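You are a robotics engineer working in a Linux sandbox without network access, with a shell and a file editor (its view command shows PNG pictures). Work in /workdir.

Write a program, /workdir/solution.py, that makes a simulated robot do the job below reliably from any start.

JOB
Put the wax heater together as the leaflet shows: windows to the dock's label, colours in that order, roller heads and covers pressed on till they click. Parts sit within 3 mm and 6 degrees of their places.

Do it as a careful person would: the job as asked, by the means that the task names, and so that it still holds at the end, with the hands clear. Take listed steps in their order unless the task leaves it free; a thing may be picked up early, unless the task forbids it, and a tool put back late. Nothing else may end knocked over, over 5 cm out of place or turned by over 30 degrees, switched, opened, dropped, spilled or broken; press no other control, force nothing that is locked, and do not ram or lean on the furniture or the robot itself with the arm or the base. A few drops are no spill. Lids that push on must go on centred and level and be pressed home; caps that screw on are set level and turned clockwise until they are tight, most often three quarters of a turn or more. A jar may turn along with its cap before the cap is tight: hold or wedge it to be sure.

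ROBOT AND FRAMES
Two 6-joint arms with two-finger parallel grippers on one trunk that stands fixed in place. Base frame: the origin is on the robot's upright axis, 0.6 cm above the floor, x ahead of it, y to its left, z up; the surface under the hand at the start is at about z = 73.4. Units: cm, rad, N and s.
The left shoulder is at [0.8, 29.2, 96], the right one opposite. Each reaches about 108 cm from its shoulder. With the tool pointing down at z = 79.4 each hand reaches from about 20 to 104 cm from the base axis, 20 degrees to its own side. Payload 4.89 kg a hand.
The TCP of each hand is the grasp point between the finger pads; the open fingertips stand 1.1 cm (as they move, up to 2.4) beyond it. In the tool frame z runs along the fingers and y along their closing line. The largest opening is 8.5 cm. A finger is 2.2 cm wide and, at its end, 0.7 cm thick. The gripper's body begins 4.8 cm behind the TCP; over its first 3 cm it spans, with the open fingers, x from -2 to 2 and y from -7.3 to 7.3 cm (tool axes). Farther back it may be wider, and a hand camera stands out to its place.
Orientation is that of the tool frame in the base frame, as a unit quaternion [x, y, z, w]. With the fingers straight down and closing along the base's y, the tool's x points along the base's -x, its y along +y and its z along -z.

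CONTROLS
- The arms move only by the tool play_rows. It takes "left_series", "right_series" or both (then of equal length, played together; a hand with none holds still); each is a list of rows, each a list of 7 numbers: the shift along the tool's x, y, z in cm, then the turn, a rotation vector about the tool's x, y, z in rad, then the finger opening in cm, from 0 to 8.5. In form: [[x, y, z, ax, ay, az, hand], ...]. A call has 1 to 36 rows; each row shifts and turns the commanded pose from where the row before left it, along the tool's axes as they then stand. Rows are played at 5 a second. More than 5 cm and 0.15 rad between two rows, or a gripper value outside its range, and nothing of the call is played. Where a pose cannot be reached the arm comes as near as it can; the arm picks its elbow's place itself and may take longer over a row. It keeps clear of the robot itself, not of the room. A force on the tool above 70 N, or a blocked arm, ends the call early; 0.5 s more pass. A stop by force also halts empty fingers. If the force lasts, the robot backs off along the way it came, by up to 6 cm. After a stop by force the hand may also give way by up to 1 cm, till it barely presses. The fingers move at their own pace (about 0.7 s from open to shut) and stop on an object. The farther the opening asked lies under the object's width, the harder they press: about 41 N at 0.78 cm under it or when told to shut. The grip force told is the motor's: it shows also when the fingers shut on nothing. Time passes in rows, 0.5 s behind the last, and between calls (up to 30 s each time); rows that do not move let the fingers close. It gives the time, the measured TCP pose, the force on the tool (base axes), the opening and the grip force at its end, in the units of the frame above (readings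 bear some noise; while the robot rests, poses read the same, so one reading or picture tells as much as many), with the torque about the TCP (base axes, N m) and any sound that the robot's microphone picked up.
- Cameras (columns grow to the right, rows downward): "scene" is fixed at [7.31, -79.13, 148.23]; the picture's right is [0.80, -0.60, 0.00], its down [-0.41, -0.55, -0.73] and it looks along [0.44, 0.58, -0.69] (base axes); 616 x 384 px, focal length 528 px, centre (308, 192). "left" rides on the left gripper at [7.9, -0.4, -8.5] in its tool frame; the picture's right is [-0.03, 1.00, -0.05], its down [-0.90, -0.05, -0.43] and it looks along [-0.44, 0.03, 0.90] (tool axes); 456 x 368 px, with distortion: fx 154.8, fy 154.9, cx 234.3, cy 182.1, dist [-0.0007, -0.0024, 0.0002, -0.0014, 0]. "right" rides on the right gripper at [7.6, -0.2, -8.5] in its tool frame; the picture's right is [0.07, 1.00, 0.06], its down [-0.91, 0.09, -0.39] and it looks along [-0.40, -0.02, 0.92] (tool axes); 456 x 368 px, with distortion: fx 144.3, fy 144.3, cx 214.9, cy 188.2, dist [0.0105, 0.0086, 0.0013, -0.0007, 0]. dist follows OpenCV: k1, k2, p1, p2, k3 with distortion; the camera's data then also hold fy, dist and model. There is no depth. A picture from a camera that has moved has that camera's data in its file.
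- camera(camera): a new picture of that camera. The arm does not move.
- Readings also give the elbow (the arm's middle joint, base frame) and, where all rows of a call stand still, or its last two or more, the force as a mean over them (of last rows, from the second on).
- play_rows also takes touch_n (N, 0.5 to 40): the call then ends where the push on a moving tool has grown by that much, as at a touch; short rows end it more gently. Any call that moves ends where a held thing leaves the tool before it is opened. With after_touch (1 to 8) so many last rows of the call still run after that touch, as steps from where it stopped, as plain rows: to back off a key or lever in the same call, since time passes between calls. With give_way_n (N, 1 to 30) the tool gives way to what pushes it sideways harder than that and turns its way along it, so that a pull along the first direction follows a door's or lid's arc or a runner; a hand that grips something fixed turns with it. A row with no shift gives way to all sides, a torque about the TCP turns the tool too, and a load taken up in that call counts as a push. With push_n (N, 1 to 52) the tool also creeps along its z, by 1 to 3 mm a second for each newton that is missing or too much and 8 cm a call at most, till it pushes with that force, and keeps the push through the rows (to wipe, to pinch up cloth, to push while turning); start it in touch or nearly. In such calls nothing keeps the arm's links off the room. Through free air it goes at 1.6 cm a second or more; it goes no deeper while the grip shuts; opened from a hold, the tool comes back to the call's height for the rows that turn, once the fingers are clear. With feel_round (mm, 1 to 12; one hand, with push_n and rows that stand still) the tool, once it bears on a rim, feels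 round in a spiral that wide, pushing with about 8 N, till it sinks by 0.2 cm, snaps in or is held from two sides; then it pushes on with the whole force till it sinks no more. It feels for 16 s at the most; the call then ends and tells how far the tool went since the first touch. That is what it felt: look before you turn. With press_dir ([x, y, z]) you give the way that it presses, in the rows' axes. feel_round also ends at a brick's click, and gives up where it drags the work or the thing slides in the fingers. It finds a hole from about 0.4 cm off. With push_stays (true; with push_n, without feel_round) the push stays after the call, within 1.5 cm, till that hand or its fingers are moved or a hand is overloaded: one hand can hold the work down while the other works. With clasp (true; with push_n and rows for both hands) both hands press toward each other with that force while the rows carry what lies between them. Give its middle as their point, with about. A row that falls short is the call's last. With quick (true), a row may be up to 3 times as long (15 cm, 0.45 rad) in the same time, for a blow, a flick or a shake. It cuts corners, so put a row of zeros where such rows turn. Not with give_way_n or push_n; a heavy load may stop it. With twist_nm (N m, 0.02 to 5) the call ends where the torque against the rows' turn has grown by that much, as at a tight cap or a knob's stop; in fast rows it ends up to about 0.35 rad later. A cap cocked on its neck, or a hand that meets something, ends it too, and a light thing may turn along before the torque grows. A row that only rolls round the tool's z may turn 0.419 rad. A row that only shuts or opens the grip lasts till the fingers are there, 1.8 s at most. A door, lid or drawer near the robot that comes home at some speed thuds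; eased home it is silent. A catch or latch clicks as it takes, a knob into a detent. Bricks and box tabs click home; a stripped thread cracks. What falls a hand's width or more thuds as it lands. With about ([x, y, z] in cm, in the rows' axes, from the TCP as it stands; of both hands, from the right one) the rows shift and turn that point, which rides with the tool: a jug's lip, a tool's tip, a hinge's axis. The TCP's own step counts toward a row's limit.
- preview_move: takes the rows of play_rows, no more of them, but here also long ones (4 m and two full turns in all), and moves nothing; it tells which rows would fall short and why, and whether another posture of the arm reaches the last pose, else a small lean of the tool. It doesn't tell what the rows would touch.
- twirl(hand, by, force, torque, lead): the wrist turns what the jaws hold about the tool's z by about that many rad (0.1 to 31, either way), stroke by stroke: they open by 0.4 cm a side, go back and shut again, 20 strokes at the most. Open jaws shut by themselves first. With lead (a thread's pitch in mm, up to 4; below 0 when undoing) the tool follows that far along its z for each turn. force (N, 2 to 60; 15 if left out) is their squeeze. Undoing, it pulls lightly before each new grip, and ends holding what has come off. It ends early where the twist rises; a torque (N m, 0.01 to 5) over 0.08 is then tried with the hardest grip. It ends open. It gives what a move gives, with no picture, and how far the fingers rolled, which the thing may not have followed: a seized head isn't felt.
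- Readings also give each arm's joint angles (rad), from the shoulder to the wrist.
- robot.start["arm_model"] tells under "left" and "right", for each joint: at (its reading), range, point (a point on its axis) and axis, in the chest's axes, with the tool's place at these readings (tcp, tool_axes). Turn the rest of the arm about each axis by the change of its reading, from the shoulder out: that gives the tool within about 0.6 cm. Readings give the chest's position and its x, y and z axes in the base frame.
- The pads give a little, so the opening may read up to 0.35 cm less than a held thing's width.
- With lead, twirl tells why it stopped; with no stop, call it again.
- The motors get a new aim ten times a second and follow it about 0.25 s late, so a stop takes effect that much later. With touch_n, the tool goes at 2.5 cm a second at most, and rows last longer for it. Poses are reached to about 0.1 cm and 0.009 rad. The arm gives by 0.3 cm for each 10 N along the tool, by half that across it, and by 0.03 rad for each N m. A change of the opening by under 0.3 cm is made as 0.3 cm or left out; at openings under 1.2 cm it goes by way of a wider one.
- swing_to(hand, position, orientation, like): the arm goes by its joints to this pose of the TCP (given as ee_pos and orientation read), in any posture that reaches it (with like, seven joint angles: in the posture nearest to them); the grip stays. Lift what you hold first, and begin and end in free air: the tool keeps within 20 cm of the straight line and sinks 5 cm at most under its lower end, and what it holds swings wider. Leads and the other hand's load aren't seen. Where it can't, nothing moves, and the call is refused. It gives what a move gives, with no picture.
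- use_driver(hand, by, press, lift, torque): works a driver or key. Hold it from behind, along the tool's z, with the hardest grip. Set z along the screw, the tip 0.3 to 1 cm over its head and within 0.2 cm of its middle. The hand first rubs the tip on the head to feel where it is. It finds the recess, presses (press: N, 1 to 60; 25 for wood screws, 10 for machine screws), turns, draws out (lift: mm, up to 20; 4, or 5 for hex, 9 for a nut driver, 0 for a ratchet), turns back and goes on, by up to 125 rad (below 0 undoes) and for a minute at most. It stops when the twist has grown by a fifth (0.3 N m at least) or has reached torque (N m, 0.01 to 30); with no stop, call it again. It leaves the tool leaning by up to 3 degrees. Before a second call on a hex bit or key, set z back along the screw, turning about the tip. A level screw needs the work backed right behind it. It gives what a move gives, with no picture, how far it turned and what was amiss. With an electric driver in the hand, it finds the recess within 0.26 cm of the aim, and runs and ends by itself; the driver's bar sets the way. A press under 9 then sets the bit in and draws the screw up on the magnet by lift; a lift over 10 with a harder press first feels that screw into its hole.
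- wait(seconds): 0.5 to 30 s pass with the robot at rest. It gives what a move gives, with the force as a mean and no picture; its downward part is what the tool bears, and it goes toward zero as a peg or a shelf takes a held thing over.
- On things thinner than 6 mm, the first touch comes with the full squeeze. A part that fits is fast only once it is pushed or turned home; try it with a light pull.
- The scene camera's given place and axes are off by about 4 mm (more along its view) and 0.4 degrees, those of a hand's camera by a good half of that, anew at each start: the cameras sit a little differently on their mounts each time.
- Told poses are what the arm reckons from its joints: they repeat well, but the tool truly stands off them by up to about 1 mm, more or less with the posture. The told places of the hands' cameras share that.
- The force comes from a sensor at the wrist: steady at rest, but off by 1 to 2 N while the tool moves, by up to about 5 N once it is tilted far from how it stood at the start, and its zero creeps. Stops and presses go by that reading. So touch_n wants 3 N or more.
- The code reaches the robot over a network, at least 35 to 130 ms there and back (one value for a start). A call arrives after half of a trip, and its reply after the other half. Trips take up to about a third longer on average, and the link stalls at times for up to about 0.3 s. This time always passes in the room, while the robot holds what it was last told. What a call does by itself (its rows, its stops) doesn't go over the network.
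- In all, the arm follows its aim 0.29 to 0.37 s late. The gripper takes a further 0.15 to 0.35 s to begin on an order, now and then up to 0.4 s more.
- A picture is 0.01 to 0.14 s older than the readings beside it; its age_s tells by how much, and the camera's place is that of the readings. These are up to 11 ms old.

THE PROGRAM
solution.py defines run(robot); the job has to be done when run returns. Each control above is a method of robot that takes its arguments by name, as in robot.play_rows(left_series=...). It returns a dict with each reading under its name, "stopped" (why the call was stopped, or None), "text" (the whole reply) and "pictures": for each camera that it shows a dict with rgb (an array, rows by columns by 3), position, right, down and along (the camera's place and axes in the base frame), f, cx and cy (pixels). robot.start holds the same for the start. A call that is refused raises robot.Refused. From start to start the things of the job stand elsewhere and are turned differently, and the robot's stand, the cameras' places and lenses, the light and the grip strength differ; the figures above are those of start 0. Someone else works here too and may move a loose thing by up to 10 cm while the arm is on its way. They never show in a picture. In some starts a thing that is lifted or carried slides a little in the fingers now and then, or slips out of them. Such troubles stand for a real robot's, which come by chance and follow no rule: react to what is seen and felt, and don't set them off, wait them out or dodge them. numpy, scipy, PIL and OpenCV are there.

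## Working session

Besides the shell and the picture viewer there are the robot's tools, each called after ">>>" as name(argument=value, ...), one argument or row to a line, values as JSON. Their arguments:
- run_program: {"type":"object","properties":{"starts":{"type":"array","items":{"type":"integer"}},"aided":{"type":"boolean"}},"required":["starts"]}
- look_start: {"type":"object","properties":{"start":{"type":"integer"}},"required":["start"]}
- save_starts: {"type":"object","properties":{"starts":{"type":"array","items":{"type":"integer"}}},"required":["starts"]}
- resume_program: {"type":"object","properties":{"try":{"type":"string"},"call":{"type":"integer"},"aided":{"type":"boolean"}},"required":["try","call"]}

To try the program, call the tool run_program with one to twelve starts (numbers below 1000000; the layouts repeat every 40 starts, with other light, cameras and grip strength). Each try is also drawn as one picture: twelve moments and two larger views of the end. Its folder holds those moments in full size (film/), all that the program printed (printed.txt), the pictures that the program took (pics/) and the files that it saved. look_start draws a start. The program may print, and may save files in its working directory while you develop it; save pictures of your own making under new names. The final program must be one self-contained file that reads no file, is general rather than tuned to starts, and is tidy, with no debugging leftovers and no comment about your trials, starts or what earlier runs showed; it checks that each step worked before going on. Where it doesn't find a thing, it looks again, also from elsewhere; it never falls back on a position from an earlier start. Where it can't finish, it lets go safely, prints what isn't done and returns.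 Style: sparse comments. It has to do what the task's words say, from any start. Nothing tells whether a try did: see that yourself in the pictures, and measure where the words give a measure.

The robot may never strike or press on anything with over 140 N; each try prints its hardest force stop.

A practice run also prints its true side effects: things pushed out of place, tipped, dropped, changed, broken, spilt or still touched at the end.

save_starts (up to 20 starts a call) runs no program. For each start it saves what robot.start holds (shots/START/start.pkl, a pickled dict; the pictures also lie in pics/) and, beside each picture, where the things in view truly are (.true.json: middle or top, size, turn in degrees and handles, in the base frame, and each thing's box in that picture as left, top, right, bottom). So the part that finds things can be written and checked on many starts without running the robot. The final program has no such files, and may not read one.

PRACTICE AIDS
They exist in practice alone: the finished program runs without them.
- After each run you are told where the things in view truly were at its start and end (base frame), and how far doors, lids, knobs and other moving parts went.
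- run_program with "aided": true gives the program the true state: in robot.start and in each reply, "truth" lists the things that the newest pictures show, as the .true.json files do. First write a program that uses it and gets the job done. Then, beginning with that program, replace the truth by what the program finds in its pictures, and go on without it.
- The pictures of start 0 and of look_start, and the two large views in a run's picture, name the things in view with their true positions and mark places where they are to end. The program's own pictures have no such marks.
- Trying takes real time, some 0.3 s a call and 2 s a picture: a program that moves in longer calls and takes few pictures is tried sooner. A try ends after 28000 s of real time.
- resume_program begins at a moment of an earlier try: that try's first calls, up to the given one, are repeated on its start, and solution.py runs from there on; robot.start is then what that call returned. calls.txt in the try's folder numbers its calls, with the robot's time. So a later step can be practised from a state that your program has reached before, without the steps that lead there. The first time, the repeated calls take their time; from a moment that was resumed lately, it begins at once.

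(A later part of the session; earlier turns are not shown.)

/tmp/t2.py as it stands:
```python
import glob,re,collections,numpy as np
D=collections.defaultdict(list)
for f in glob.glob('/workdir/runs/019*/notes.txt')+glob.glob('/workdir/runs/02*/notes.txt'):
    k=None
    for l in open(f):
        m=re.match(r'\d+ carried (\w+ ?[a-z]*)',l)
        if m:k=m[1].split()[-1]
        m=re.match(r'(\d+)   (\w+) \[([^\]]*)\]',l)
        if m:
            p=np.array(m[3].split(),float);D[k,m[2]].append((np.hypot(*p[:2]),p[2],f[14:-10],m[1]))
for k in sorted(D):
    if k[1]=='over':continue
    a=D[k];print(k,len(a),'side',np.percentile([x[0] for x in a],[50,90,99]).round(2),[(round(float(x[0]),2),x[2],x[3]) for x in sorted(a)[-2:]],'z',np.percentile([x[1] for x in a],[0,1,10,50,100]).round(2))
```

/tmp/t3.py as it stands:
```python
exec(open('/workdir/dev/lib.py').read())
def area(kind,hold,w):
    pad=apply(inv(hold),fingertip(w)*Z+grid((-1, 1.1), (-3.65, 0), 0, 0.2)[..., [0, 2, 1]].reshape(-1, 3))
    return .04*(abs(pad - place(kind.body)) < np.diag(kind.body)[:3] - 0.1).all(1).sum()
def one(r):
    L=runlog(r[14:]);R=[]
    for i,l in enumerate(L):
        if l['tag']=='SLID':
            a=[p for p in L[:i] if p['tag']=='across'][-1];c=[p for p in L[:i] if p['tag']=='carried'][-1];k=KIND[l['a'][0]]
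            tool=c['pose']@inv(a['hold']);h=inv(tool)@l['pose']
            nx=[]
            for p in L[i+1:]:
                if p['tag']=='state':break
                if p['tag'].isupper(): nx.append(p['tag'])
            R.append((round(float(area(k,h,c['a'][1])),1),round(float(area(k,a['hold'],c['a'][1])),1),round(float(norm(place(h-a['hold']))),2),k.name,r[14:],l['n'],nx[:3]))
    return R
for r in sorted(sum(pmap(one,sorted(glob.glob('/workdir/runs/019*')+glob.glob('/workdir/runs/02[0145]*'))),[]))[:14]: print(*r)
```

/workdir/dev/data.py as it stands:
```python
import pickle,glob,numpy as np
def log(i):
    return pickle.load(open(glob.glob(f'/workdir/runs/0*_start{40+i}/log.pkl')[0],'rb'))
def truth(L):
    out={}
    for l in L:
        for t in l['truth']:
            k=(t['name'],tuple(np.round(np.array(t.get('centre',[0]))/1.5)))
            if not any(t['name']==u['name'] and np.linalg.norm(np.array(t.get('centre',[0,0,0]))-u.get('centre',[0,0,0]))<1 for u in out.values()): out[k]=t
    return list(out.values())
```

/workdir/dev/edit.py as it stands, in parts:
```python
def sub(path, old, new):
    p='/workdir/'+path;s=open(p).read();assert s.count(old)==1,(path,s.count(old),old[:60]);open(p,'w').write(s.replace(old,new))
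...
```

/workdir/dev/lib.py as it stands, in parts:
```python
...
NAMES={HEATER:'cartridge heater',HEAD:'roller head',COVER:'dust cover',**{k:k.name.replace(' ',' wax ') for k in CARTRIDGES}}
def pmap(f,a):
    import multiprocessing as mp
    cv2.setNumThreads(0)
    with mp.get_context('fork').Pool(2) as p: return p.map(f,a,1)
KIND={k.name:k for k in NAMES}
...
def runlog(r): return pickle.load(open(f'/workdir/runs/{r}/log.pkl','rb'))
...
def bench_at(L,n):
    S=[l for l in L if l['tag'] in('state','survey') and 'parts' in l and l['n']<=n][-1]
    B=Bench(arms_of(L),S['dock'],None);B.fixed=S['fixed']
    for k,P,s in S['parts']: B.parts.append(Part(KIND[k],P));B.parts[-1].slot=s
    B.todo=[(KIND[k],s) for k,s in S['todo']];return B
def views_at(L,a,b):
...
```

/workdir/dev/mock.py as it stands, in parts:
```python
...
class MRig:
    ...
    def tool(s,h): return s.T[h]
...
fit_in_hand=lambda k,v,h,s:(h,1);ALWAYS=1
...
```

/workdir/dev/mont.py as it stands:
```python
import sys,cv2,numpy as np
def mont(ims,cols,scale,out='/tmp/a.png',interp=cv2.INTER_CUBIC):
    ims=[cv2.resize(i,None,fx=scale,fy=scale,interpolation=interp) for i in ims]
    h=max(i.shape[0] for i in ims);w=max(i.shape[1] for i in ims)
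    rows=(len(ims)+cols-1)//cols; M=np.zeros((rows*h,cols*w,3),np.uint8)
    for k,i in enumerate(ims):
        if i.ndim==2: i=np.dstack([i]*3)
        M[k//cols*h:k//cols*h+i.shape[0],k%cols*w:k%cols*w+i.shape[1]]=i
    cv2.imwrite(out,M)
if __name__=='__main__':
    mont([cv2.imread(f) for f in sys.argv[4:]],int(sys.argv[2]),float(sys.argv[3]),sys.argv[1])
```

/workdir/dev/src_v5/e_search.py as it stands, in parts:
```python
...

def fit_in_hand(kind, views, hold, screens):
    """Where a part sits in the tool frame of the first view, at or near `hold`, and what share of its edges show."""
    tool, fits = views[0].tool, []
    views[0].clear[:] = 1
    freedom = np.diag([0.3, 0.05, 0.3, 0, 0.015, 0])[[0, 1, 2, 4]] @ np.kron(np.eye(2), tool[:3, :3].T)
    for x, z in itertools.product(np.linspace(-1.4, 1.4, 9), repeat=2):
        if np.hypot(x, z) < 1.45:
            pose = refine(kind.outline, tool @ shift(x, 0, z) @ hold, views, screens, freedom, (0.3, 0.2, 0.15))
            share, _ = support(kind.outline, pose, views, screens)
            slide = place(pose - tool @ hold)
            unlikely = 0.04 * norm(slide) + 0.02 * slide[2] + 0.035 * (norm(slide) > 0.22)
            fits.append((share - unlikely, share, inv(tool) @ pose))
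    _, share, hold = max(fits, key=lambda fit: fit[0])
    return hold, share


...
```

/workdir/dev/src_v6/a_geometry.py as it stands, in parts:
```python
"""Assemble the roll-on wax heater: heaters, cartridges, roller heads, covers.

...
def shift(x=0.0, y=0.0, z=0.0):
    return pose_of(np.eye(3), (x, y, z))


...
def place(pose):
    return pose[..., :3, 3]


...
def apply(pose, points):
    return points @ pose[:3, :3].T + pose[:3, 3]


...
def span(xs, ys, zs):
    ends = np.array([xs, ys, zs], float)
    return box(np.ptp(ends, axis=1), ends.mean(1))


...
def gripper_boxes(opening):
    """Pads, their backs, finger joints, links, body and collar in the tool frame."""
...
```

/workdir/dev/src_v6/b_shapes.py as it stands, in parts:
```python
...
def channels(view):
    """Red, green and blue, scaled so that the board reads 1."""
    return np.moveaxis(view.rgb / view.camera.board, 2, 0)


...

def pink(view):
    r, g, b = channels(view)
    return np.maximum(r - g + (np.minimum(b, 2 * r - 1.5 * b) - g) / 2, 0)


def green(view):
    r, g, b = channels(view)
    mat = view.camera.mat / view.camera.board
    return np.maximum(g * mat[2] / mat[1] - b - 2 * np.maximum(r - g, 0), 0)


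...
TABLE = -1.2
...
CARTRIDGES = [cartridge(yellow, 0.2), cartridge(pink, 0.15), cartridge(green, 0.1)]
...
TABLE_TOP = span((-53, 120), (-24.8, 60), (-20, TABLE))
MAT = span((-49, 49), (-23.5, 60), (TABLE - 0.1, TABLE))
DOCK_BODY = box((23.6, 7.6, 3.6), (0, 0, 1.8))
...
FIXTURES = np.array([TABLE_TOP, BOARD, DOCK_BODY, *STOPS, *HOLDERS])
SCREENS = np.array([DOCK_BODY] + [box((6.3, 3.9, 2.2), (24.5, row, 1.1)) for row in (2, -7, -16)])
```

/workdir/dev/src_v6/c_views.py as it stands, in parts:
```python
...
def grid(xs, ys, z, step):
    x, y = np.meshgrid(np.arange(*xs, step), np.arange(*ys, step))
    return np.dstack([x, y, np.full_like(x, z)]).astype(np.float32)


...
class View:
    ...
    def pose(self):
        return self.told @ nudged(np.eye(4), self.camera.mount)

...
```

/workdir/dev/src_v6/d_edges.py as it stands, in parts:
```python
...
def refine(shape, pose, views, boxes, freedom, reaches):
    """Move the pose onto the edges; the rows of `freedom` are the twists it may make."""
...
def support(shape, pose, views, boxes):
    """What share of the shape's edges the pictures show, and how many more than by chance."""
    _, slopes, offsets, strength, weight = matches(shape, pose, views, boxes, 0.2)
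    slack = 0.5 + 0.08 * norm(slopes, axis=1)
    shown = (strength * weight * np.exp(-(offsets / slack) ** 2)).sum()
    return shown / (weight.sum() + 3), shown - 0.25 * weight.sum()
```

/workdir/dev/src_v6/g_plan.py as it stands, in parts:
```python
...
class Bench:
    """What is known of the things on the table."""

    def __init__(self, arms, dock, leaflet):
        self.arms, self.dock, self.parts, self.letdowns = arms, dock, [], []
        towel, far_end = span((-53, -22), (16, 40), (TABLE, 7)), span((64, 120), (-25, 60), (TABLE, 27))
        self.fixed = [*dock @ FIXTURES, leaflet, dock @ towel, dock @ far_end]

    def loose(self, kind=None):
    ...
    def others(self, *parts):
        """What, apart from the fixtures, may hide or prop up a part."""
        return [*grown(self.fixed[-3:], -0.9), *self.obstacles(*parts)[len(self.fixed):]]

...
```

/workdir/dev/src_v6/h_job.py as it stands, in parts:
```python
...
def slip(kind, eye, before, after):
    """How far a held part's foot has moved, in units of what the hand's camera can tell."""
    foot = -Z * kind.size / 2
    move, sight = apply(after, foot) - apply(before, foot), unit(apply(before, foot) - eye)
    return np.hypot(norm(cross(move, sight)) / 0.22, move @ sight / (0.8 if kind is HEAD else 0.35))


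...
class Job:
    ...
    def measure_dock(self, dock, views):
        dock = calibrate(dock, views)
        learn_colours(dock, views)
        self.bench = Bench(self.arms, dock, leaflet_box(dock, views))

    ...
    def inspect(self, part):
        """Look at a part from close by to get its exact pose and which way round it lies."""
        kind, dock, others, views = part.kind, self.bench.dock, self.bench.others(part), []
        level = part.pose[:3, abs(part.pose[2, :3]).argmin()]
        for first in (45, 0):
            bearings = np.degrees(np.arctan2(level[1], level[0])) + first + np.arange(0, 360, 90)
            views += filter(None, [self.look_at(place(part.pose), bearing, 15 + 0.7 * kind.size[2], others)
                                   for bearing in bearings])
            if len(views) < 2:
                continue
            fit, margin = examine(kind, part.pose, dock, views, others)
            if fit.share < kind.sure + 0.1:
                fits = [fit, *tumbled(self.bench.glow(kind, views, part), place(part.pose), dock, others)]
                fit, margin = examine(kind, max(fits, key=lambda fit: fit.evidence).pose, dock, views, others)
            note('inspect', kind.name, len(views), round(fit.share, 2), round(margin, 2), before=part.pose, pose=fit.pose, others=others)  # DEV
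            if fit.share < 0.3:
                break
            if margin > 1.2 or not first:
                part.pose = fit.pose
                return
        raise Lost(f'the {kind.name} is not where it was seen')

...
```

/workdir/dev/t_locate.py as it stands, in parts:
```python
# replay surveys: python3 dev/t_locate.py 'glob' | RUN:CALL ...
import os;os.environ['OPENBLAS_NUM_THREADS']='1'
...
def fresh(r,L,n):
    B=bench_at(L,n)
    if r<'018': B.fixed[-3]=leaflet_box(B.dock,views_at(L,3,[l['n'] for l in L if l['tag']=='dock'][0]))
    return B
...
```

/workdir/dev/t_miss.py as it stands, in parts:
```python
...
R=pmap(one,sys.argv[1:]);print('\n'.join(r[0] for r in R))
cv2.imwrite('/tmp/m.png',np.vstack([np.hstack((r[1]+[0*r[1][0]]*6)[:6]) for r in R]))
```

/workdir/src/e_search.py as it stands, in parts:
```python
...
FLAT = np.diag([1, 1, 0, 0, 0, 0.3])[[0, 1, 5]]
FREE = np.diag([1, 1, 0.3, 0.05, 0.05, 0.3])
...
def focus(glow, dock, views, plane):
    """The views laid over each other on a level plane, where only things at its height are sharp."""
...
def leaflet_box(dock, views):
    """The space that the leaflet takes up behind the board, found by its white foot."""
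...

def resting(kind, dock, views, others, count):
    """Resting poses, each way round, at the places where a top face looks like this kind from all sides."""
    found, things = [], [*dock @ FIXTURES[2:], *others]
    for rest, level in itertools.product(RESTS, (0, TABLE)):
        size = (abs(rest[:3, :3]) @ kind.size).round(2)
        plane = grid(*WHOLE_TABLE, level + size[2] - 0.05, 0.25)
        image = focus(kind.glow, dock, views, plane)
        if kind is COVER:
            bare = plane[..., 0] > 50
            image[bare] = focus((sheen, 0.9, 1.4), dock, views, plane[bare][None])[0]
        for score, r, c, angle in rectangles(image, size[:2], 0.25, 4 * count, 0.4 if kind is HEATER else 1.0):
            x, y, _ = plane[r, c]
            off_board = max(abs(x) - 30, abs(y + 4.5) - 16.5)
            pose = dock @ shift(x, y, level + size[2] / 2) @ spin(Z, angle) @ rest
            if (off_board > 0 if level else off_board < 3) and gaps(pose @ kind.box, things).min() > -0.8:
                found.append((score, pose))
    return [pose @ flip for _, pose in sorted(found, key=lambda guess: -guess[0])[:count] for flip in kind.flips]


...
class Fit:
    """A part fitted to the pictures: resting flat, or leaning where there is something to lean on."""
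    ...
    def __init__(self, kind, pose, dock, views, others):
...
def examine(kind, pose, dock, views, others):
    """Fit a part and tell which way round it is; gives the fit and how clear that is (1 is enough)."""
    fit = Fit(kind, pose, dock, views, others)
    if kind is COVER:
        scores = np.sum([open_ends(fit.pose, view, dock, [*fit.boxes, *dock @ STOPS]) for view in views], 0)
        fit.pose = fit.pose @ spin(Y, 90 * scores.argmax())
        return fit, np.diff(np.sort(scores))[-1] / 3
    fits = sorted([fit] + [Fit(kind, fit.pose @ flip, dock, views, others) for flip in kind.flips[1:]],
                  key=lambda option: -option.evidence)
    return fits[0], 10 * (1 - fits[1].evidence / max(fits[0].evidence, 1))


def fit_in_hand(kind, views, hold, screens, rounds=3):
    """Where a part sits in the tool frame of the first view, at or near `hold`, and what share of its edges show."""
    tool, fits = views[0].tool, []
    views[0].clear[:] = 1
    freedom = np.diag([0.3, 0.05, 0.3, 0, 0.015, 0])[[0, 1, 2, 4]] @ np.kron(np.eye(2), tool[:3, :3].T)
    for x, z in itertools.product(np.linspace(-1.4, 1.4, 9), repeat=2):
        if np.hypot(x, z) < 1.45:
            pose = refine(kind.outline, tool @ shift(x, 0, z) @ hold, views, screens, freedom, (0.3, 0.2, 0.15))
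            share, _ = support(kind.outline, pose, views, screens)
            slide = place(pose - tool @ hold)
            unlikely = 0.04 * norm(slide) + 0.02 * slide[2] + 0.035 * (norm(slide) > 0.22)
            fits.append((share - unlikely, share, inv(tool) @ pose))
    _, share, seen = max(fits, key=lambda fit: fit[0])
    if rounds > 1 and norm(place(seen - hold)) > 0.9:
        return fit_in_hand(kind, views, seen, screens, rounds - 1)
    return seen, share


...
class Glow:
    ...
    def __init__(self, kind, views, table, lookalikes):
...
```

```bash
cd /workdir && cat > /tmp/e.py <<'E'
import sys;sys.path.insert(0,'dev')
from edit import *
sub('src/b_shapes.py','''def pink(view):
    r, g, b = channels(view)
    return np.maximum(r - g + (np.minimum(b, 2 * r - 1.5 * b) - g) / 2, 0)
''','''def positive(image):
    """The bright patches of an image, with a rim of what lies around them, so that their edges stay in place."""
    return np.maximum(image, -cv2.dilate(np.maximum(image, 0), np.ones((7, 7))))


def pink(view):
    r, g, b = channels(view)
    return positive(r - g + (np.minimum(b, 2 * r - 1.5 * b) - g) / 2)
''')
sub('src/b_shapes.py','return np.maximum(g * mat[2] / mat[1] - b - 2 * np.maximum(r - g, 0), 0)','return positive(g * mat[2] / mat[1] - b - 2 * np.maximum(r - g, 0))')
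E
python3 /tmp/e.py; cat > dev/t_cart.py <<'E'
import os;os.environ['OPENBLAS_NUM_THREADS']='1'
exec(open('/workdir/dev/lib.py').read())
def one(r):
    L=runlog(r);o=[]
    for N in [l for l in L if l['tag']=='inspect' and 'cartr' in l['a'][0] and l['a'][2]>.2]:
        k=KIND[N['a'][0]];V=views_at(L,N['n']-20,N['n'])[-N['a'][1]:];dock=[l for l in L if l['tag']=='dock'][0]['dock']
        t=[t for v in V for t in v.truth if t['name']==NAMES[k]]
        if not t: continue
        fit,m=examine(k,N['before'],dock,V,N['others']);alt=Fit(k,fit.pose@k.flips[1],dock,V,N['others'])
        P=[refine(k.outline,f.pose,V,f.boxes,.2*FREE,(.2,.15)) for f in(fit,alt)]
        E=[support(k.outline,p,V,fit.boxes) for p in P]
        o.append((k.name[0],r,N['n'],len(V),t[0]['tilt'],np.array([fit.share,m,10*(1-E[1][1]/E[0][1]),E[0][0],norm(place(fit.pose)-t[0]['centre']),norm(place(P[0])-t[0]['centre']),abs(np.degrees(np.arccos(np.clip(fit.pose[2,2],-1,1)))-t[0]['tilt']),fit.pose[:3,2]@N['pose'][:3,2]])))
    return o
R=sum(pmap(one,[p.split('/')[-2] for p in sorted(glob.glob('/workdir/runs/0[23]*/log.pkl'))]),[])
print(len(R))
for i in(1,2):
    for r in sorted(R,key=lambda r:r[-1][i])[:9]: print(*r)
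    print()
for r in R:
    if r[-1][6]>10: print(*r)
print(np.percentile([r[-1] for r in R],[10,50,90,99],0))
E
time python3 dev/t_cart.py
```

```text
295
g 027_start103 396 4 9 [  0.62   0.4   -5.02   0.66   0.49   0.4  161.27   1.  ]
g 027_start84 744 4 90 [0.4  0.5  1.4  0.63 0.17 0.11 0.   1.  ]
g 027_start84 1115 4 90 [0.42 0.61 1.65 0.61 0.11 0.14 0.   1.  ]
g 027_start84 901 4 0 [  0.63   1.08  -5.13   0.6    0.55   0.4  179.05   1.  ]
y 034_start116 129 4 0 [0.52 1.14 2.75 0.74 0.15 0.11 0.07 1.  ]
g 027_start103 404 8 9 [0.58 1.27 3.38 0.73 0.12 0.11 0.28 1.  ]
g 028_start112 239 4 90 [0.51 1.3  2.22 0.73 0.12 0.06 0.   1.  ]
y 034_start116 137 8 0 [0.52 1.37 3.09 0.77 0.12 0.07 0.   1.  ]
g 032_start1021 166 4 90 [0.44 1.46 2.73 0.68 0.09 0.12 0.   1.  ]

g 027_start84 901 4 0 [  0.63   1.08  -5.13   0.6    0.55   0.4  179.05   1.  ]
g 027_start103 396 4 9 [  0.62   0.4   -5.02   0.66   0.49   0.4  161.27   1.  ]
g 027_start84 744 4 90 [0.4  0.5  1.4  0.63 0.17 0.11 0.   1.  ]
g 028_start112 223 4 90 [0.51 1.73 1.64 0.7  0.07 0.1  0.   1.  ]
g 027_start84 1115 4 90 [0.42 0.61 1.65 0.61 0.11 0.14 0.   1.  ]
g 027_start84 919 4 90 [0.39 2.66 2.08 0.64 0.14 0.02 0.   1.  ]
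g 020_start32 225 4 90 [0.52 1.93 2.11 0.76 0.29 0.02 0.   1.  ]
y 032_start1015 253 4 0 [0.62 8.44 2.12 0.62 0.12 0.12 0.   1.  ]
y 020_start35 198 4 0 [0.52 8.23 2.22 0.67 0.08 0.09 0.   1.  ]

g 027_start103 396 4 9 [  0.62   0.4   -5.02   0.66   0.49   0.4  161.27   1.  ]
g 027_start84 901 4 0 [  0.63   1.08  -5.13   0.6    0.55   0.4  179.05   1.  ]
[[0.47 3.2  2.95 0.66 0.04 0.04 0.   1.  ]
 [0.61 7.49 4.13 0.72 0.09 0.08 0.   1.  ]
 [0.71 8.8  5.29 0.76 0.15 0.14 0.   1.  ]
 [0.78 9.57 6.64 0.8  0.33 0.23 2.81 1.  ]]
real	0m39.513s
user	1m11.568s
sys	0m2.445s
```

```bash
cd /workdir && cat > /tmp/e.py <<'E'
import sys;sys.path.insert(0,'dev')
from edit import *
sub('src/e_search.py','''    fits = sorted([fit] + [Fit(kind, fit.pose @ flip, dock, views, others) for flip in kind.flips[1:]],
                  key=lambda option: -option.evidence)
''','''    fits = [fit] + [Fit(kind, fit.pose @ flip, dock, views, others) for flip in kind.flips[1:]]
    for option in fits if kind in CARTRIDGES else ():
        # The neck shows better by its shading than by its colour.
        option.pose = refine(kind.outline, option.pose, views, option.boxes, 0.2 * FLAT, (0.2, 0.15))
        option.evidence += support(kind.outline, option.pose, views, option.boxes)[1]
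    fits.sort(key=lambda option: -option.evidence)
''')
E
python3 /tmp/e.py; sed -i 's/\[:9\]/[:4]/' dev/t_cart.py; python3 dev/t_cart.py; sed "s/'cartr' in l\['a'\]\[0\]/l['a'][0] in ('heater','roller head')/; s/0\[23\]\*/0[23][278]*/" dev/t_cart.py > /tmp/t2.py; python3 /tmp/t2.py
```

```text
295
g 027_start84 744 4 90 [0.4  1.25 1.4  0.63 0.11 0.13 0.   1.  ]
g 027_start84 1115 4 90 [0.42 1.56 1.58 0.61 0.14 0.15 0.   1.  ]
g 028_start112 223 4 90 [0.51 1.89 1.66 0.7  0.12 0.1  0.   1.  ]
g 027_start84 728 4 90 [0.62 2.   2.82 0.64 0.14 0.18 1.58 1.  ]

g 027_start84 744 4 90 [0.4  1.25 1.4  0.63 0.11 0.13 0.   1.  ]
g 027_start84 1115 4 90 [0.42 1.56 1.58 0.61 0.14 0.15 0.   1.  ]
g 028_start112 223 4 90 [0.51 1.89 1.66 0.7  0.12 0.1  0.   1.  ]
g 027_start84 919 4 90 [0.39 2.25 1.95 0.64 0.02 0.02 0.   1.  ]

[[0.47 3.39 2.93 0.67 0.04 0.04 0.   1.  ]
 [0.61 6.4  4.16 0.72 0.08 0.08 0.   1.  ]
 [0.71 7.22 5.3  0.77 0.14 0.13 0.   1.  ]
 [0.78 7.82 6.53 0.8  0.25 0.18 2.51 1.  ]]
221
h 027_start103 700 4 100 [ 0.34  0.81  1.24  0.43  9.04  9.07  9.96 -1.  ]
h 028_start111 109 8 0 [0.78 0.92 1.8  0.82 0.05 0.09 0.   1.  ]
h 032_start104 185 7 0 [ 0.77  0.92  1.33  0.82 43.36 43.36 90.    1.  ]
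h 032_start104 88 8 0 [0.8  0.99 1.76 0.83 0.1  0.07 0.   1.  ]

h 027_start103 835 4 99 [ 0.27  7.87 -5.37  0.46  7.67  7.68  9.   -0.93]
h 027_start103 895 4 99 [ 0.25  7.11 -4.58  0.43  7.84  7.93  9.    0.94]
h 027_start103 639 4 100 [ 0.24 26.27 -3.08  0.35  8.47  8.52 10.    0.97]
h 027_start103 769 4 100 [ 0.33  2.7  -0.98  0.45 14.19 14.25 37.34 -1.  ]

r 027_start101 266 4 1 [ 0.59  5.86  4.13  0.75 26.94 26.93 89.    1.  ]
r 027_start101 295 4 1 [ 0.61  3.03  3.35  0.73 25.05 25.01 89.    1.  ]
r 027_start102 262 4 2 [ 0.61  6.11  5.09  0.69 41.48 41.48 88.    1.  ]
r 027_start102 290 4 2 [ 0.6   6.19  5.87  0.7  31.39 31.39 88.    1.  ]
h 027_start103 104 4 0 [ 0.73  2.17  2.09  0.77 32.61 32.62 90.    1.  ]
h 027_start103 145 4 0 [ 0.72  1.71  1.83  0.82 31.83 31.84 90.    1.  ]
h 027_start103 497 4 7 [  0.85   2.58   2.59   0.82  16.37  16.39 105.16   1.  ]
h 027_start103 514 4 7 [ 0.79  3.02  2.39  0.77 18.43 18.44 83.    1.  ]
h 027_start103 769 4 100 [ 0.33  2.7  -0.98  0.45 14.19 14.25 37.34 -1.  ]
h 027_start138 149 4 0 [ 0.81  1.71  1.84  0.78 32.39 32.43 97.98  1.  ]
h 027_start138 159 8 0 [ 0.82  1.36  1.42  0.81 32.39 32.41 98.01  1.  ]
r 027_start138 334 4 1 [ 0.6   4.29  5.96  0.74 23.44 23.47 89.    1.  ]
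r 027_start138 351 4 1 [ 0.59  5.33  3.85  0.7  20.99 20.97 89.    1.  ]
r 027_start138 379 4 1 [ 0.66  6.33  5.25  0.75 27.08 27.04 89.    1.  ]
r 027_start138 396 4 1 [ 0.62  4.91  3.11  0.75 21.02 21.02 89.    1.  ]
r 027_start81 343 4 2 [ 0.64  6.04  4.11  0.73 20.73 20.72 88.    1.  ]
r 027_start81 362 4 2 [ 0.61  4.42  3.44  0.77 42.14 42.15 88.    1.  ]
r 027_start81 390 4 2 [ 0.6   7.48  6.39  0.76 39.58 39.58 88.    1.  ]
r 027_start81 411 4 2 [ 0.63  7.8   7.14  0.77 43.37 43.38 88.    1.  ]
h 027_start84 83 4 90 [ 0.86  1.8   2.64  0.83 12.18 12.18 90.    1.  ]
h 027_start84 108 4 90 [ 0.8   2.22  2.72  0.85 14.08 14.08 90.    1.  ]
r 027_start87 285 4 1 [ 0.58  6.1   3.73  0.67 19.18 19.13 89.    1.  ]
r 027_start87 314 4 1 [ 0.57  5.24  5.37  0.7  31.95 31.91 89.    1.  ]
r 027_start89 298 4 1 [ 0.54  3.22  4.83  0.67 17.64 17.57 89.    1.  ]
r 027_start89 315 4 1 [ 0.67  3.95  1.42  0.72 20.2  20.16 89.    1.  ]
r 027_start97 418 4 1 [ 0.62  7.43  5.96  0.72 26.67 26.65 89.    1.  ]
r 027_start97 445 4 1 [ 0.57  4.04  4.71  0.72 22.98 22.97 89.    1.  ]
r 027_start97 464 4 1 [ 0.62  4.94  4.65  0.73 22.25 22.24 89.    1.  ]
r 027_start99 210 4 90 [ 0.39  6.27  4.44  0.72 33.36 33.36 90.    1.  ]
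r 027_start99 283 4 1 [ 0.61  5.66  5.7   0.74 33.6  33.6  89.    1.  ]
r 027_start99 300 4 1 [ 0.64  7.33  4.    0.75 24.15 24.15 89.    1.  ]
r 028_start105 253 4 1 [ 0.61  4.84  4.74  0.7  39.   39.01 89.    1.  ]
r 028_start105 270 4 1 [ 0.61  6.08  4.02  0.72 43.34 43.38 89.    1.  ]
r 028_start105 301 4 1 [ 0.59  6.57  4.82  0.69 18.33 18.3  89.    1.  ]
r 028_start105 318 4 1 [ 0.61  4.8   3.18  0.74 23.39 23.37 89.    1.  ]
h 028_start106 58 4 90 [ 0.8   2.01  2.43  0.82 20.93 20.93 90.    1.  ]
h 028_start106 81 4 90 [ 0.8   2.27  2.53  0.85  7.31  7.33 90.    1.  ]
h 028_start107 103 4 0 [ 0.77  1.64  1.95  0.75 30.62 30.62 90.    1.  ]
r 028_start108 291 4 1 [ 0.58  6.78  3.79  0.72 18.18 18.16 89.    1.  ]
r 028_start108 309 4 1 [ 0.56  5.64  4.94  0.73 24.01 24.02 89.    1.  ]
r 028_start109 246 4 1 [ 0.61  4.38  4.67  0.73 21.07 21.06 89.    1.  ]
r 028_start109 277 4 1 [ 0.6   5.99  4.4   0.71 23.14 23.15 89.    1.  ]
r 028_start109 297 4 1 [ 0.62  4.3   4.3   0.73 21.91 21.89 89.    1.  ]
r 028_start112 297 4 1 [ 0.61  3.22  2.71  0.72 21.02 20.99 89.    1.  ]
r 028_start112 325 4 1 [ 0.61  4.6   4.77  0.7  22.59 22.58 89.    1.  ]
r 028_start112 342 4 1 [ 0.64  3.97  3.18  0.73 20.83 20.79 89.    1.  ]
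h 028_start124 75 4 90 [ 0.85  1.97  2.63  0.82 12.12 12.14 90.    1.  ]
h 028_start124 99 4 90 [ 0.79  2.27  2.47  0.83 14.06 14.07 90.    1.  ]
r 028_start124 435 4 1 [ 0.61  6.09  6.88  0.71 18.72 18.7  89.    1.  ]
r 028_start124 462 4 1 [  0.63   1.69   2.81   0.76  21.07  21.07 115.1    1.  ]
r 028_start124 479 4 1 [ 0.57  5.15  5.42  0.76 28.79 28.77 89.    1.  ]
h 028_start143 112 4 0 [ 0.61  1.21  1.05  0.64 32.55 32.57 90.    1.  ]
r 028_start143 307 4 1 [ 0.59  4.32  5.54  0.69 31.55 31.56 89.    1.  ]
r 028_start143 324 4 1 [ 0.6   5.19  7.37  0.73 24.2  24.19 89.    1.  ]
r 032_start1006 443 4 0 [ 0.66  5.38  2.39  0.69 20.34 20.31 90.    1.  ]
r 032_start1006 508 4 0 [  0.69   5.27   3.95   0.73  18.39  18.38 117.93   1.  ]
r 032_start1006 527 4 0 [ 0.64  3.58  2.6   0.73 22.71 22.72 90.    1.  ]
r 032_start1009 290 4 1 [ 0.65  5.57  5.28  0.74 24.29 24.29 89.    1.  ]
r 032_start1009 320 4 1 [ 0.64  6.84  6.33  0.76 17.08 17.05 89.    1.  ]
r 032_start1015 341 4 0 [ 0.51  6.4   6.5   0.71 26.94 26.91 90.    1.  ]
r 032_start1021 331 4 1 [ 0.59  4.68  2.72  0.73 27.01 27.02 89.    1.  ]
r 032_start1021 361 4 1 [ 0.61  2.68  3.23  0.74 25.09 25.06 89.    1.  ]
h 032_start1026 57 4 90 [ 0.77  1.92  2.53  0.79 21.02 21.01 90.    1.  ]
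h 032_start1026 92 4 90 [ 0.79  2.23  2.34  0.86  7.23  7.27 90.    1.  ]
r 032_start1033 344 4 0 [ 0.61  4.65  4.96  0.7  25.53 25.51 90.    1.  ]
r 032_start1033 363 4 0 [ 0.61  6.    4.66  0.73 23.87 23.89 90.    1.  ]
r 032_start1036 250 4 90 [ 0.65  2.03  1.82  0.74 33.41 33.42 19.91  1.  ]
h 032_start104 179 4 0 [ 0.73  1.03  1.35  0.81 43.36 43.35 90.    1.  ]
h 032_start104 185 7 0 [ 0.77  0.92  1.33  0.82 43.36 43.36 90.    1.  ]
r 032_start104 409 4 1 [ 0.62  4.59  4.49  0.74 24.51 24.53 89.    1.  ]
r 032_start104 436 4 1 [ 0.61  3.77  4.48  0.75 31.34 31.36 89.    1.  ]
r 032_start104 477 4 1 [ 0.64  4.22  5.34  0.73 31.23 31.25 89.    1.  ]
r 032_start104 494 4 1 [ 0.6   5.85  4.85  0.72 29.03 29.   89.    1.  ]
r 032_start1040 268 4 1 [ 0.57  5.03  3.32  0.73 29.73 29.73 89.    1.  ]
[[  0.57   1.71   1.82   0.69   0.05   0.06   0.     1.  ]
 [  0.66   2.73   2.7    0.76  17.15  17.15   0.     1.  ]
 [  0.84   6.16   5.42   0.84  32.55  32.57  90.     1.  ]
 [  0.87   7.86   6.94   0.86  43.36  43.37 103.73   1.  ]]
```

```bash
cd /workdir && cat > dev/t_insp.py <<'E'
import os;os.environ['OPENBLAS_NUM_THREADS']='1'
exec(open('/workdir/dev/lib.py').read())
def one(r):
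    L=runlog(r);o=[]
    for N in [l for l in L if l['tag']=='inspect' and l['a'][2]>.2]:
        k=KIND[N['a'][0]];V=views_at(L,N['n']-20,N['n'])[-N['a'][1]:];dock=[l for l in L if l['tag']=='dock'][0]['dock']
        T=[t for v in V for t in v.truth if t['name']==NAMES[k]]
        fit,m=examine(k,N['pose'],dock,V,N['others'])
        p=refine(k.outline,fit.pose,V,fit.boxes,.2*FLAT,(.2,.15))
        e=lambda P:min([norm(place(P)-t['centre']) for t in T],default=99)
        o.append((k.step,r,N['n'],len(V),np.array([fit.share,m,support(k.outline,p,V,fit.boxes)[0],e(fit.pose),e(p)])))
    return o
R=sum(pmap(one,[p.split('/')[-2] for p in sorted(glob.glob('/workdir/runs/0[23]*/log.pkl'))]),[])
pickle.dump(R,open('/tmp/insp.pkl','wb'))
for s in range(4):
    A=np.array([r[-1] for r in R if r[0]==s]);g=A[:,3]<.7
    print(s,g.sum(),'share',np.sort(A[g,0])[:5],'outl',np.sort(A[g,2])[:6],np.median(A[g,2]).round(2),'err',np.percentile(A[g,3:],[50,90,98],0).T.ravel())
    print('  phantoms',[(a[0].round(2).item(),a[2].round(2).item()) for a in A[~g]])
E
time python3 dev/t_insp.py
```

```text
0 270 share [0.61 0.66 0.67 0.68 0.68] outl [0.61 0.61 0.64 0.64 0.65 0.71] 0.81 err [0.06 0.12 0.14 0.06 0.11 0.14]
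  phantoms [(0.31, 0.42), (0.37, 0.44), (0.34, 0.43), (0.29, 0.39), (0.3, 0.43)]
1 295 share [0.35 0.35 0.36 0.36 0.39] outl [0.51 0.53 0.53 0.54 0.54 0.54] 0.71 err [0.08 0.15 0.21 0.09 0.15 0.22]
  phantoms []
2 335 share [0.34 0.39 0.49 0.51 0.51] outl [0.45 0.56 0.56 0.57 0.58 0.6 ] 0.69 err [0.08 0.13 0.17 0.07 0.12 0.16]
  phantoms [(0.48, 0.52), (0.38, 0.25), (0.22, 0.26), (0.44, 0.57), (0.39, 0.26), (0.21, 0.22), (0.28, 0.4), (0.25, 0.38), (0.24, 0.45), (0.42, 0.49), (0.48, 0.55), (0.5, 0.55), (0.32, 0.4), (0.29, 0.37), (0.45, 0.55), (0.47, 0.58), (0.27, 0.42), (0.18, 0.28)]
3 360 share [0.31 0.33 0.35 0.37 0.39] outl [0.38 0.47 0.49 0.49 0.5  0.51] 0.64 err [0.08 0.15 0.18 0.08 0.14 0.18]
  phantoms [(0.26, 0.36), (0.24, 0.44), (0.26, 0.47), (0.59, 0.67), (0.39, 0.54), (0.42, 0.59), (0.39, 0.56), (0.41, 0.59), (0.49, 0.46), (0.23, 0.36), (0.41, 0.37), (0.32, 0.38), (0.37, 0.51), (0.4, 0.58), (0.37, 0.54), (0.4, 0.59), (0.29, 0.35), (0.25, 0.34), (0.31, 0.41), (0.29, 0.42), (0.31, 0.6), (0.28, 0.38), (0.37, 0.39), (0.28, 0.4), (0.26, 0.62), (0.34, 0.35)]
real	2m58.828s
user	5m22.391s
sys	0m4.886s
```

```bash
cd /workdir && cat > /tmp/e.py <<'E'
import sys;sys.path.insert(0,'dev')
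from edit import *
sub('src/e_search.py','''    for option in fits if kind in CARTRIDGES else ():
        # The neck shows better by its shading than by its colour.
''','''    for option in fits:
''')
sub('src/h_job.py','if fit.share < 0.3:','if fit.share < kind.sure - 0.11:')
E
python3 /tmp/e.py; cat > /tmp/w.py <<'E'
exec(open('/workdir/dev/lib.py').read())
ims=[]
for r in sorted(glob.glob('/workdir/runs/03[24]*/log.pkl'))[:18]:
    r=r.split('/')[-2];L=runlog(r);D=[l for l in L if l['tag']=='dock'][0];V=views_at(L,3,D['n'])
    im=np.dstack([focus((pink,.1,.45),D['dock'],V,grid((-60,-10),(4,44),TABLE+z,.5)) for z in(.5,2,3.5)])
    im=cv2.resize((im*255).astype('u1'),None,fx=2,fy=2);cv2.rectangle(im,(28,48),(152,144),(0,255,255));cv2.putText(im,r[9:],(2,12),0,.4,(0,255,0));ims.append(im)
cv2.imwrite('/tmp/m.png',np.vstack([np.hstack(ims[i:i+6]) for i in(0,6,12)]))
E
python3 /tmp/w.py
```

```text
(no output)
```

View /tmp/m.png

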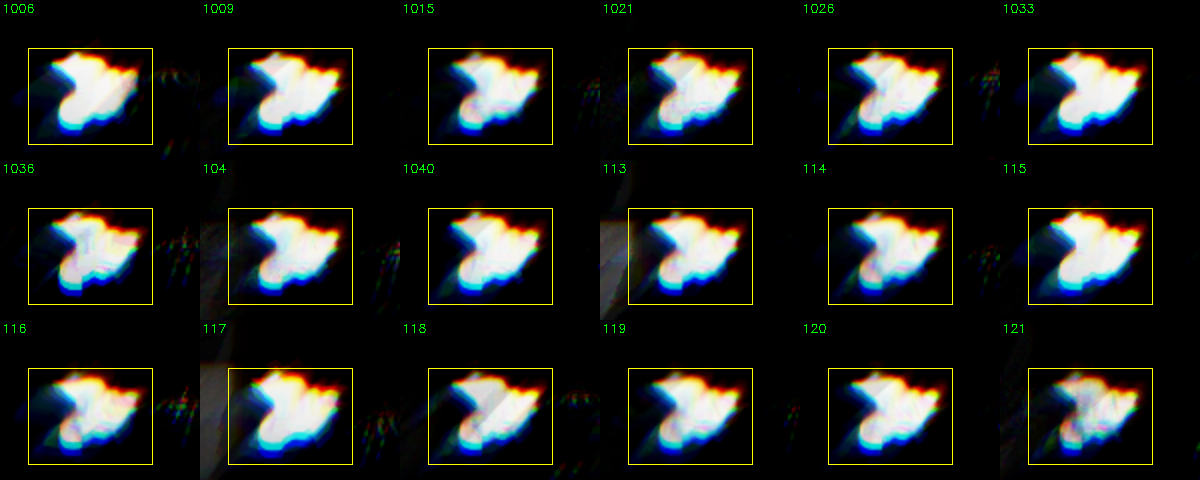

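```bash
cd /workdir && cat > /tmp/e.py <<'E'
import sys;sys.path.insert(0,'dev')
from edit import *
sub('src/e_search.py','''def resting(kind''','''def towel_boxes(dock, views):
    """The space that the pink towel takes up behind the board, strip by strip."""
    plane = grid((-54, -18), (13, 42), TABLE + 1.5, 0.5)
    cloth = plane[focus((pink, 0.1, 0.45), dock, views, plane) > 0.55]
    strips = (cloth[abs(cloth[:, 0] - x) <= 3] for x in range(-51, -20, 6))
    return [dock @ span(*zip(strip.min(0) - (0.5, 0.5, 2), strip.max(0) + (0.5, 0.5, 2.5)))
            for strip in strips if len(strip) > 30]


def resting(kind''')
sub('src/g_plan.py','''    def __init__(self, arms, dock, leaflet):
        self.arms, self.dock, self.parts, self.letdowns = arms, dock, [], []
        towel, far_end = span((-53, -22), (16, 40), (TABLE, 7)), span((64, 120), (-25, 60), (TABLE, 27))
        self.fixed = [*dock @ FIXTURES, leaflet, dock @ towel, dock @ far_end]
''','''    def __init__(self, arms, dock, scenery):
        self.arms, self.dock, self.parts, self.letdowns = arms, dock, [], []
        self.scenery = [*scenery, dock @ FAR_END]
        self.fixed = [*dock @ FIXTURES, *self.scenery]
''')
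s=open('src/g_plan.py').read().replace('self.fixed[-3:]','self.scenery');open('src/g_plan.py','w').write(s)
sub('src/b_shapes.py','''MAT = span(''','''FAR_END = span((64, 120), (-25, 60), (TABLE, 27))
MAT = span(''')
sub('src/h_job.py','Bench(self.arms, dock, leaflet_box(dock, views))','Bench(self.arms, dock, [leaflet_box(dock, views), *towel_boxes(dock, views)])')
sub('dev/lib.py',"S['dock'],None);B.fixed=S['fixed']","S['dock'],[]);B.fixed=S['fixed'];B.scenery=B.fixed[len(FIXTURES):]")
sub('dev/t_locate.py',"    if r<'018': B.fixed[-3]=leaflet_box(B.dock,views_at(L,3,[l['n'] for l in L if l['tag']=='dock'][0]))","    if r<'035': V=views_at(L,3,[l['n'] for l in L if l['tag']=='dock'][0]);B.scenery=[leaflet_box(B.dock,V),*towel_boxes(B.dock,V),B.fixed[-1]];B.fixed=B.fixed[:len(FIXTURES)]+B.scenery")
E
python3 /tmp/e.py; grep -n "Bench(\|fixed\|leaflet_box" dev/wrap.py dev/mock.py dev/build.py | cut -c1-220; grep -n "def grown" -A6 src/a_geometry.py; cat dev/across.py | head -40
```

```text
dev/wrap.py:38:    note(tag, len(job.todo), *a, dock=job.bench.dock, fixed=job.bench.fixed, cameras={h: dict(vars(c)) for h, c in job.rig.cameras.items()}, asked=dict(job.rig.asked),
dev/wrap.py:43:    job.bench = Bench(job.arms, S['dock'], None); job.bench.fixed = S['fixed']; job.rig.asked = S['asked']
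110:def grown(boxes, margin):
111-    boxes = np.array(boxes, float)
112-    boxes[..., :3, :3] *= 1 + margin / norm(boxes[..., :3, :3], axis=-2, keepdims=True)
113-    return boxes
114-
115-
116-def gaps(first, second):
import sys,glob,re
import numpy as np
np.set_printoptions(precision=2,suppress=True)
E={}
err=lambda l:np.array(re.search(r'true-est \[(.*?)\]',l).group(1).split(),float)
for f in sorted(glob.glob('/workdir/runs/'+sys.argv[1]+'/notes.txt')):
    Ls=[l.replace('roller ','') for l in open(f).read().splitlines()]
    for i,l in enumerate(Ls):
        if ' across ' in l and 'true-est' in l and 'true-est' in Ls[i-1]:
            w=l.split('|')[0].split();k=w[-5];a,b=err(Ls[i-1]),err(l);own=float(Ls[i-1].split('|')[0].split()[-1]);sl='SLID' in Ls[i+1]
            E.setdefault(k,[]).append((np.linalg.norm(a),np.linalg.norm(b),float(w[-2]),own,float(w[-1])))
            if sl or np.linalg.norm(a)>.22 or np.linalg.norm(b)>.22: print(f.split('/')[-2][1:].replace('start',''),w[0],k,'own',own,'both',*w[-4:],a,b,'SLID'*sl)
for k,e in E.items(): print(k,len(e),'plan/fit err, share, own, both',*np.percentile(e,[50,90,100],axis=0))
```

```bash
cd /workdir && sed -i "s/S\['dock'\], None); job.bench.fixed = S\['fixed'\];/S['dock'], S['fixed'][len(FIXTURES):-1]);/" dev/wrap.py && grep -n "towel\|leaflet\|Bench" dev/mock.py | cut -c1-200; cat > dev/t_wide.py <<'E'
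import os;os.environ['OPENBLAS_NUM_THREADS']='1'
exec(open('/workdir/dev/lib.py').read())
def one(r):
    L=runlog(r);o=[];rng=np.random.default_rng(1)
    for N in [l for l in L if l['tag']=='carried']:
        k=KIND[N['a'][0]];V=views_at(L,N['n']-2,N['n'])[-1:];B=bench_at(L,N['n']);tool=V[0].tool
        T=[t for t in V[0].truth if t['name']==NAMES[k]]
        if not T: continue
        c=min(T,key=lambda t:norm(place(N['pose'])-t['centre']))['centre']
        sc=[*tool@gripper_boxes(N['a'][1]+.3),*B.dock@SCREENS,*[p.box for p in B.parts if p.slot is not None]]
        hold=inv(tool)@N['pose'];e0=norm(place(N['pose'])-c)
        if e0>5: continue
        a=rng.uniform(0,6.28);row=[e0]
        for h in(hold,shift(2.3*np.cos(a),0,2.3*np.sin(a))@hold):
            t0=time.time();seen,share=fit_in_hand(k,V,h,sc);row+=[share,norm(place(tool@seen)-c),slip(k,apply(inv(tool),V[0].eye),h,seen),time.time()-t0]
        o.append((k.step,r,N['n'],np.array(row)))
    return o
R=sum(pmap(one,[p.split('/')[-2] for p in sorted(glob.glob('/workdir/runs/03[24]*/log.pkl'))]),[])
for s in range(4):
    A=np.array([r[-1] for r in R if r[0]==s]);print(s,len(A),'share',np.percentile(A[:,1],[0,5,25,50]),'err',np.sort(A[:,2])[-3:],'t',A[:,4].mean().round(2),'| far: bad',(A[:,6]>.9).sum(),'unnoticed',(A[:,7]<1).sum(),'bad shares',np.sort(A[A[:,6]>.9,5])[::-1][:6],A[:,8].mean().round(1))
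E
time python3 dev/t_wide.py
```

```text
0 59 share [0.68 0.7  0.77 0.79] err [0.25 0.25 0.37] t 0.35 | far: bad 19 unnoticed 2 bad shares [0.67 0.64 0.63 0.63 0.63 0.61] 0.7
1 58 share [0.62 0.67 0.72 0.75] err [0.56 0.56 0.77] t 0.36 | far: bad 10 unnoticed 0 bad shares [0.74 0.7  0.69 0.65 0.63 0.62] 0.7
2 56 share [0.54 0.6  0.66 0.71] err [1.36 1.41 1.45] t 0.36 | far: bad 37 unnoticed 13 bad shares [0.73 0.72 0.71 0.7  0.7  0.7 ] 0.6
3 57 share [0.55 0.58 0.66 0.7 ] err [1.04 1.1  2.14] t 0.36 | far: bad 44 unnoticed 2 bad shares [0.75 0.74 0.74 0.74 0.73 0.69] 0.6
real	2m5.523s
user	3m41.075s
sys	0m1.256s
```

```bash
cd /workdir && cat > /tmp/e.py <<'E'
import sys;sys.path.insert(0,'dev')
from edit import *
sub('src/e_search.py','def fit_in_hand(kind, views, hold, screens, rounds=3):','def fit_in_hand(kind, views, hold, screens):')
sub('src/e_search.py','''np.linspace(-1.4, 1.4, 9), repeat=2):
        if np.hypot(x, z) < 1.45:''','''np.linspace(-2.8, 2.8, 17), repeat=2):
        if np.hypot(x, z) < 2.85:''')
sub('src/e_search.py','''    if rounds > 1 and norm(place(seen - hold)) > 0.9:
        return fit_in_hand(kind, views, seen, screens, rounds - 1)
''','')
sub('src/e_search.py','0.04 * norm(slide) + 0.02 * slide[2]','0.04 * min(norm(slide), 1.8) + 0.02 * np.clip(slide[2], -1, 1)')
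E
python3 /tmp/e.py; time python3 dev/t_wide.py
```

```text
0 59 share [0.68 0.7  0.77 0.79] err [0.25 0.25 0.37] t 1.35 | far: bad 0 unnoticed 0 bad shares [] 1.3
1 58 share [0.62 0.67 0.72 0.75] err [0.57 0.62 0.77] t 1.31 | far: bad 0 unnoticed 0 bad shares [] 1.3
2 56 share [0.6  0.61 0.66 0.71] err [1.43 1.47 3.17] t 1.25 | far: bad 20 unnoticed 3 bad shares [0.79 0.73 0.73 0.72 0.71 0.71] 1.3
3 57 share [0.57 0.6  0.66 0.7 ] err [1.11 3.02 5.35] t 1.28 | far: bad 18 unnoticed 1 bad shares [0.76 0.75 0.75 0.74 0.73 0.72] 1.2
real	5m13.347s
user	9m23.416s
sys	0m1.266s
```

```bash
cd /workdir && sed -e "s/l\['tag'\]=='carried'\]/l['tag']=='across' and l['a'][1]==2 and l['a'][0] in('cover','roller head')]/; s/V=views_at(L,N\['n'\]-2,N\['n'\])\[-1:\]/V=views_at(L,N['n']-14,N['n'])[-2:]/; s/^        sc=.*/        sc=N['screens']/; s/hold=inv(tool)@N\['pose'\]/hold=N['hold']/; s/03\[24\]\*/0[23][2478]*/; s/for s in range(4)/for s in (2,3)/" dev/t_wide.py > dev/t_wide2.py; cat >> dev/t_wide2.py <<'E'
for r in R:
    if r[-1][2]>.4 or r[-1][6]>.9: print(*r)
E
time python3 dev/t_wide2.py; sed -e "s/l\['tag'\]=='carried'\]/l['tag']=='carried' and l['a'][0]=='cover']/; s/for s in range(4)/for s in (3,)/" dev/t_wide.py > /tmp/t3.py;  cat >> /tmp/t3.py <<'E'
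for r in R:
    if r[-1][2]>.9: print(*r)
E
python3 /tmp/t3.py; grep -h " across " runs/0[23]*/notes.txt | awk '{print $(NF>12?NF-13:NF-3)}' | head -0; grep -h " across " runs/0[23]*/notes.txt | sed 's/roller //; s/ cartridge//' | awk '{print $3,$4}' | sort | uniq -c
```

```text
2 126 share [0.58 0.6  0.65 0.68] err [0.22 0.24 0.29] t 2.57 | far: bad 22 unnoticed 3 bad shares [0.69 0.68 0.67 0.66 0.65 0.65] 2.5
3 41 share [0.52 0.56 0.6  0.64] err [0.21 0.21 0.22] t 2.62 | far: bad 4 unnoticed 0 bad shares [0.59 0.54 0.5  0.48] 2.6
2 024_start80 344 [ 0.24  0.65  0.24  0.41  2.56  0.63  4.5  11.53  2.51]
2 024_start82 329 [0.08 0.69 0.08 0.14 2.6  0.55 2.53 0.96 2.34]
2 024_start83 291 [0.08 0.6  0.08 0.27 2.34 0.56 3.95 4.9  2.66]
2 024_start88 281 [0.15 0.63 0.15 0.51 2.49 0.61 2.39 6.29 2.34]
2 024_start88 329 [0.13 0.64 0.13 0.52 2.57 0.58 2.88 1.23 2.51]
2 027_start101 277 [ 0.08  0.6   0.08  0.2   2.56  0.61  2.46 12.76  2.76]
2 027_start101 307 [0.04 0.58 0.04 0.23 2.68 0.57 3.03 1.67 2.44]
3 027_start102 359 [0.08 0.56 0.08 0.73 2.47 0.5  2.41 1.81 2.62]
2 027_start81 427 [0.07 0.67 0.07 0.16 2.48 0.61 4.39 7.99 2.72]
2 027_start87 325 [ 0.13  0.63  0.13  0.6   2.61  0.61  4.53 11.13  2.6 ]
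2 027_start97 474 [0.14 0.67 0.14 0.54 2.55 0.66 3.91 8.56 2.51]
2 027_start99 267 [0.22 0.61 0.22 0.36 2.28 0.56 2.41 1.19 2.6 ]
2 027_start99 311 [0.08 0.68 0.08 0.51 2.69 0.68 4.77 9.68 2.66]
2 028_start107 326 [0.15 0.69 0.15 0.7  2.63 0.61 2.31 0.58 2.3 ]
3 028_start124 525 [0.16 0.67 0.16 1.98 2.44 0.59 1.96 2.94 2.75]
2 032_start1015 324 [0.03 0.59 0.03 0.44 2.45 0.6  2.5  0.93 2.54]
2 032_start1015 351 [0.21 0.6  0.21 0.69 2.5  0.61 0.94 8.35 2.45]
2 032_start1021 342 [0.07 0.63 0.07 0.56 2.55 0.67 3.98 7.23 2.44]
2 032_start1026 247 [0.16 0.64 0.16 0.53 2.7  0.69 2.25 3.23 2.51]
2 032_start1040 225 [0.05 0.68 0.05 0.4  2.65 0.6  1.74 9.1  2.48]
3 032_start1040 306 [0.06 0.54 0.06 1.07 2.87 0.54 3.56 3.53 2.51]
2 034_start113 615 [0.09 0.58 0.09 0.39 2.43 0.56 1.75 1.51 2.5 ]
3 034_start114 424 [1.95 0.69 0.04 6.43 2.79 0.48 4.13 3.99 2.7 ]
2 034_start117 270 [0.12 0.59 0.12 0.23 2.58 0.62 3.01 5.99 2.45]
2 034_start118 253 [0.07 0.64 0.07 0.28 2.73 0.65 4.21 7.31 2.53]
2 034_start122 260 [0.04 0.61 0.04 0.34 2.33 0.65 3.18 7.5  2.42]
3 57 share [0.57 0.6  0.66 0.7 ] err [1.11 3.02 5.35] t 1.24 | far: bad 19 unnoticed 0 bad shares [0.75 0.75 0.74 0.74 0.72 0.72] 1.3
3 034_start114 431 [ 2.31  0.66  5.35 13.85  1.19  0.66  5.36  4.96  1.15]
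3 034_start118 322 [0.05 0.75 1.11 3.28 1.14 0.75 1.11 9.78 1.08]
3 034_start118 351 [0.06 0.75 1.05 3.36 1.18 0.62 3.48 6.12 1.25]
3 034_start122 387 [0.14 0.65 3.02 9.57 1.12 0.63 2.52 1.74 1.12]
     61 cover 2
     42 green 2
    213 head 2
     23 heater 2
      8 pink 2
     27 yellow 2
real	7m29.454s
user	13m40.359s
sys	0m2.396s
```

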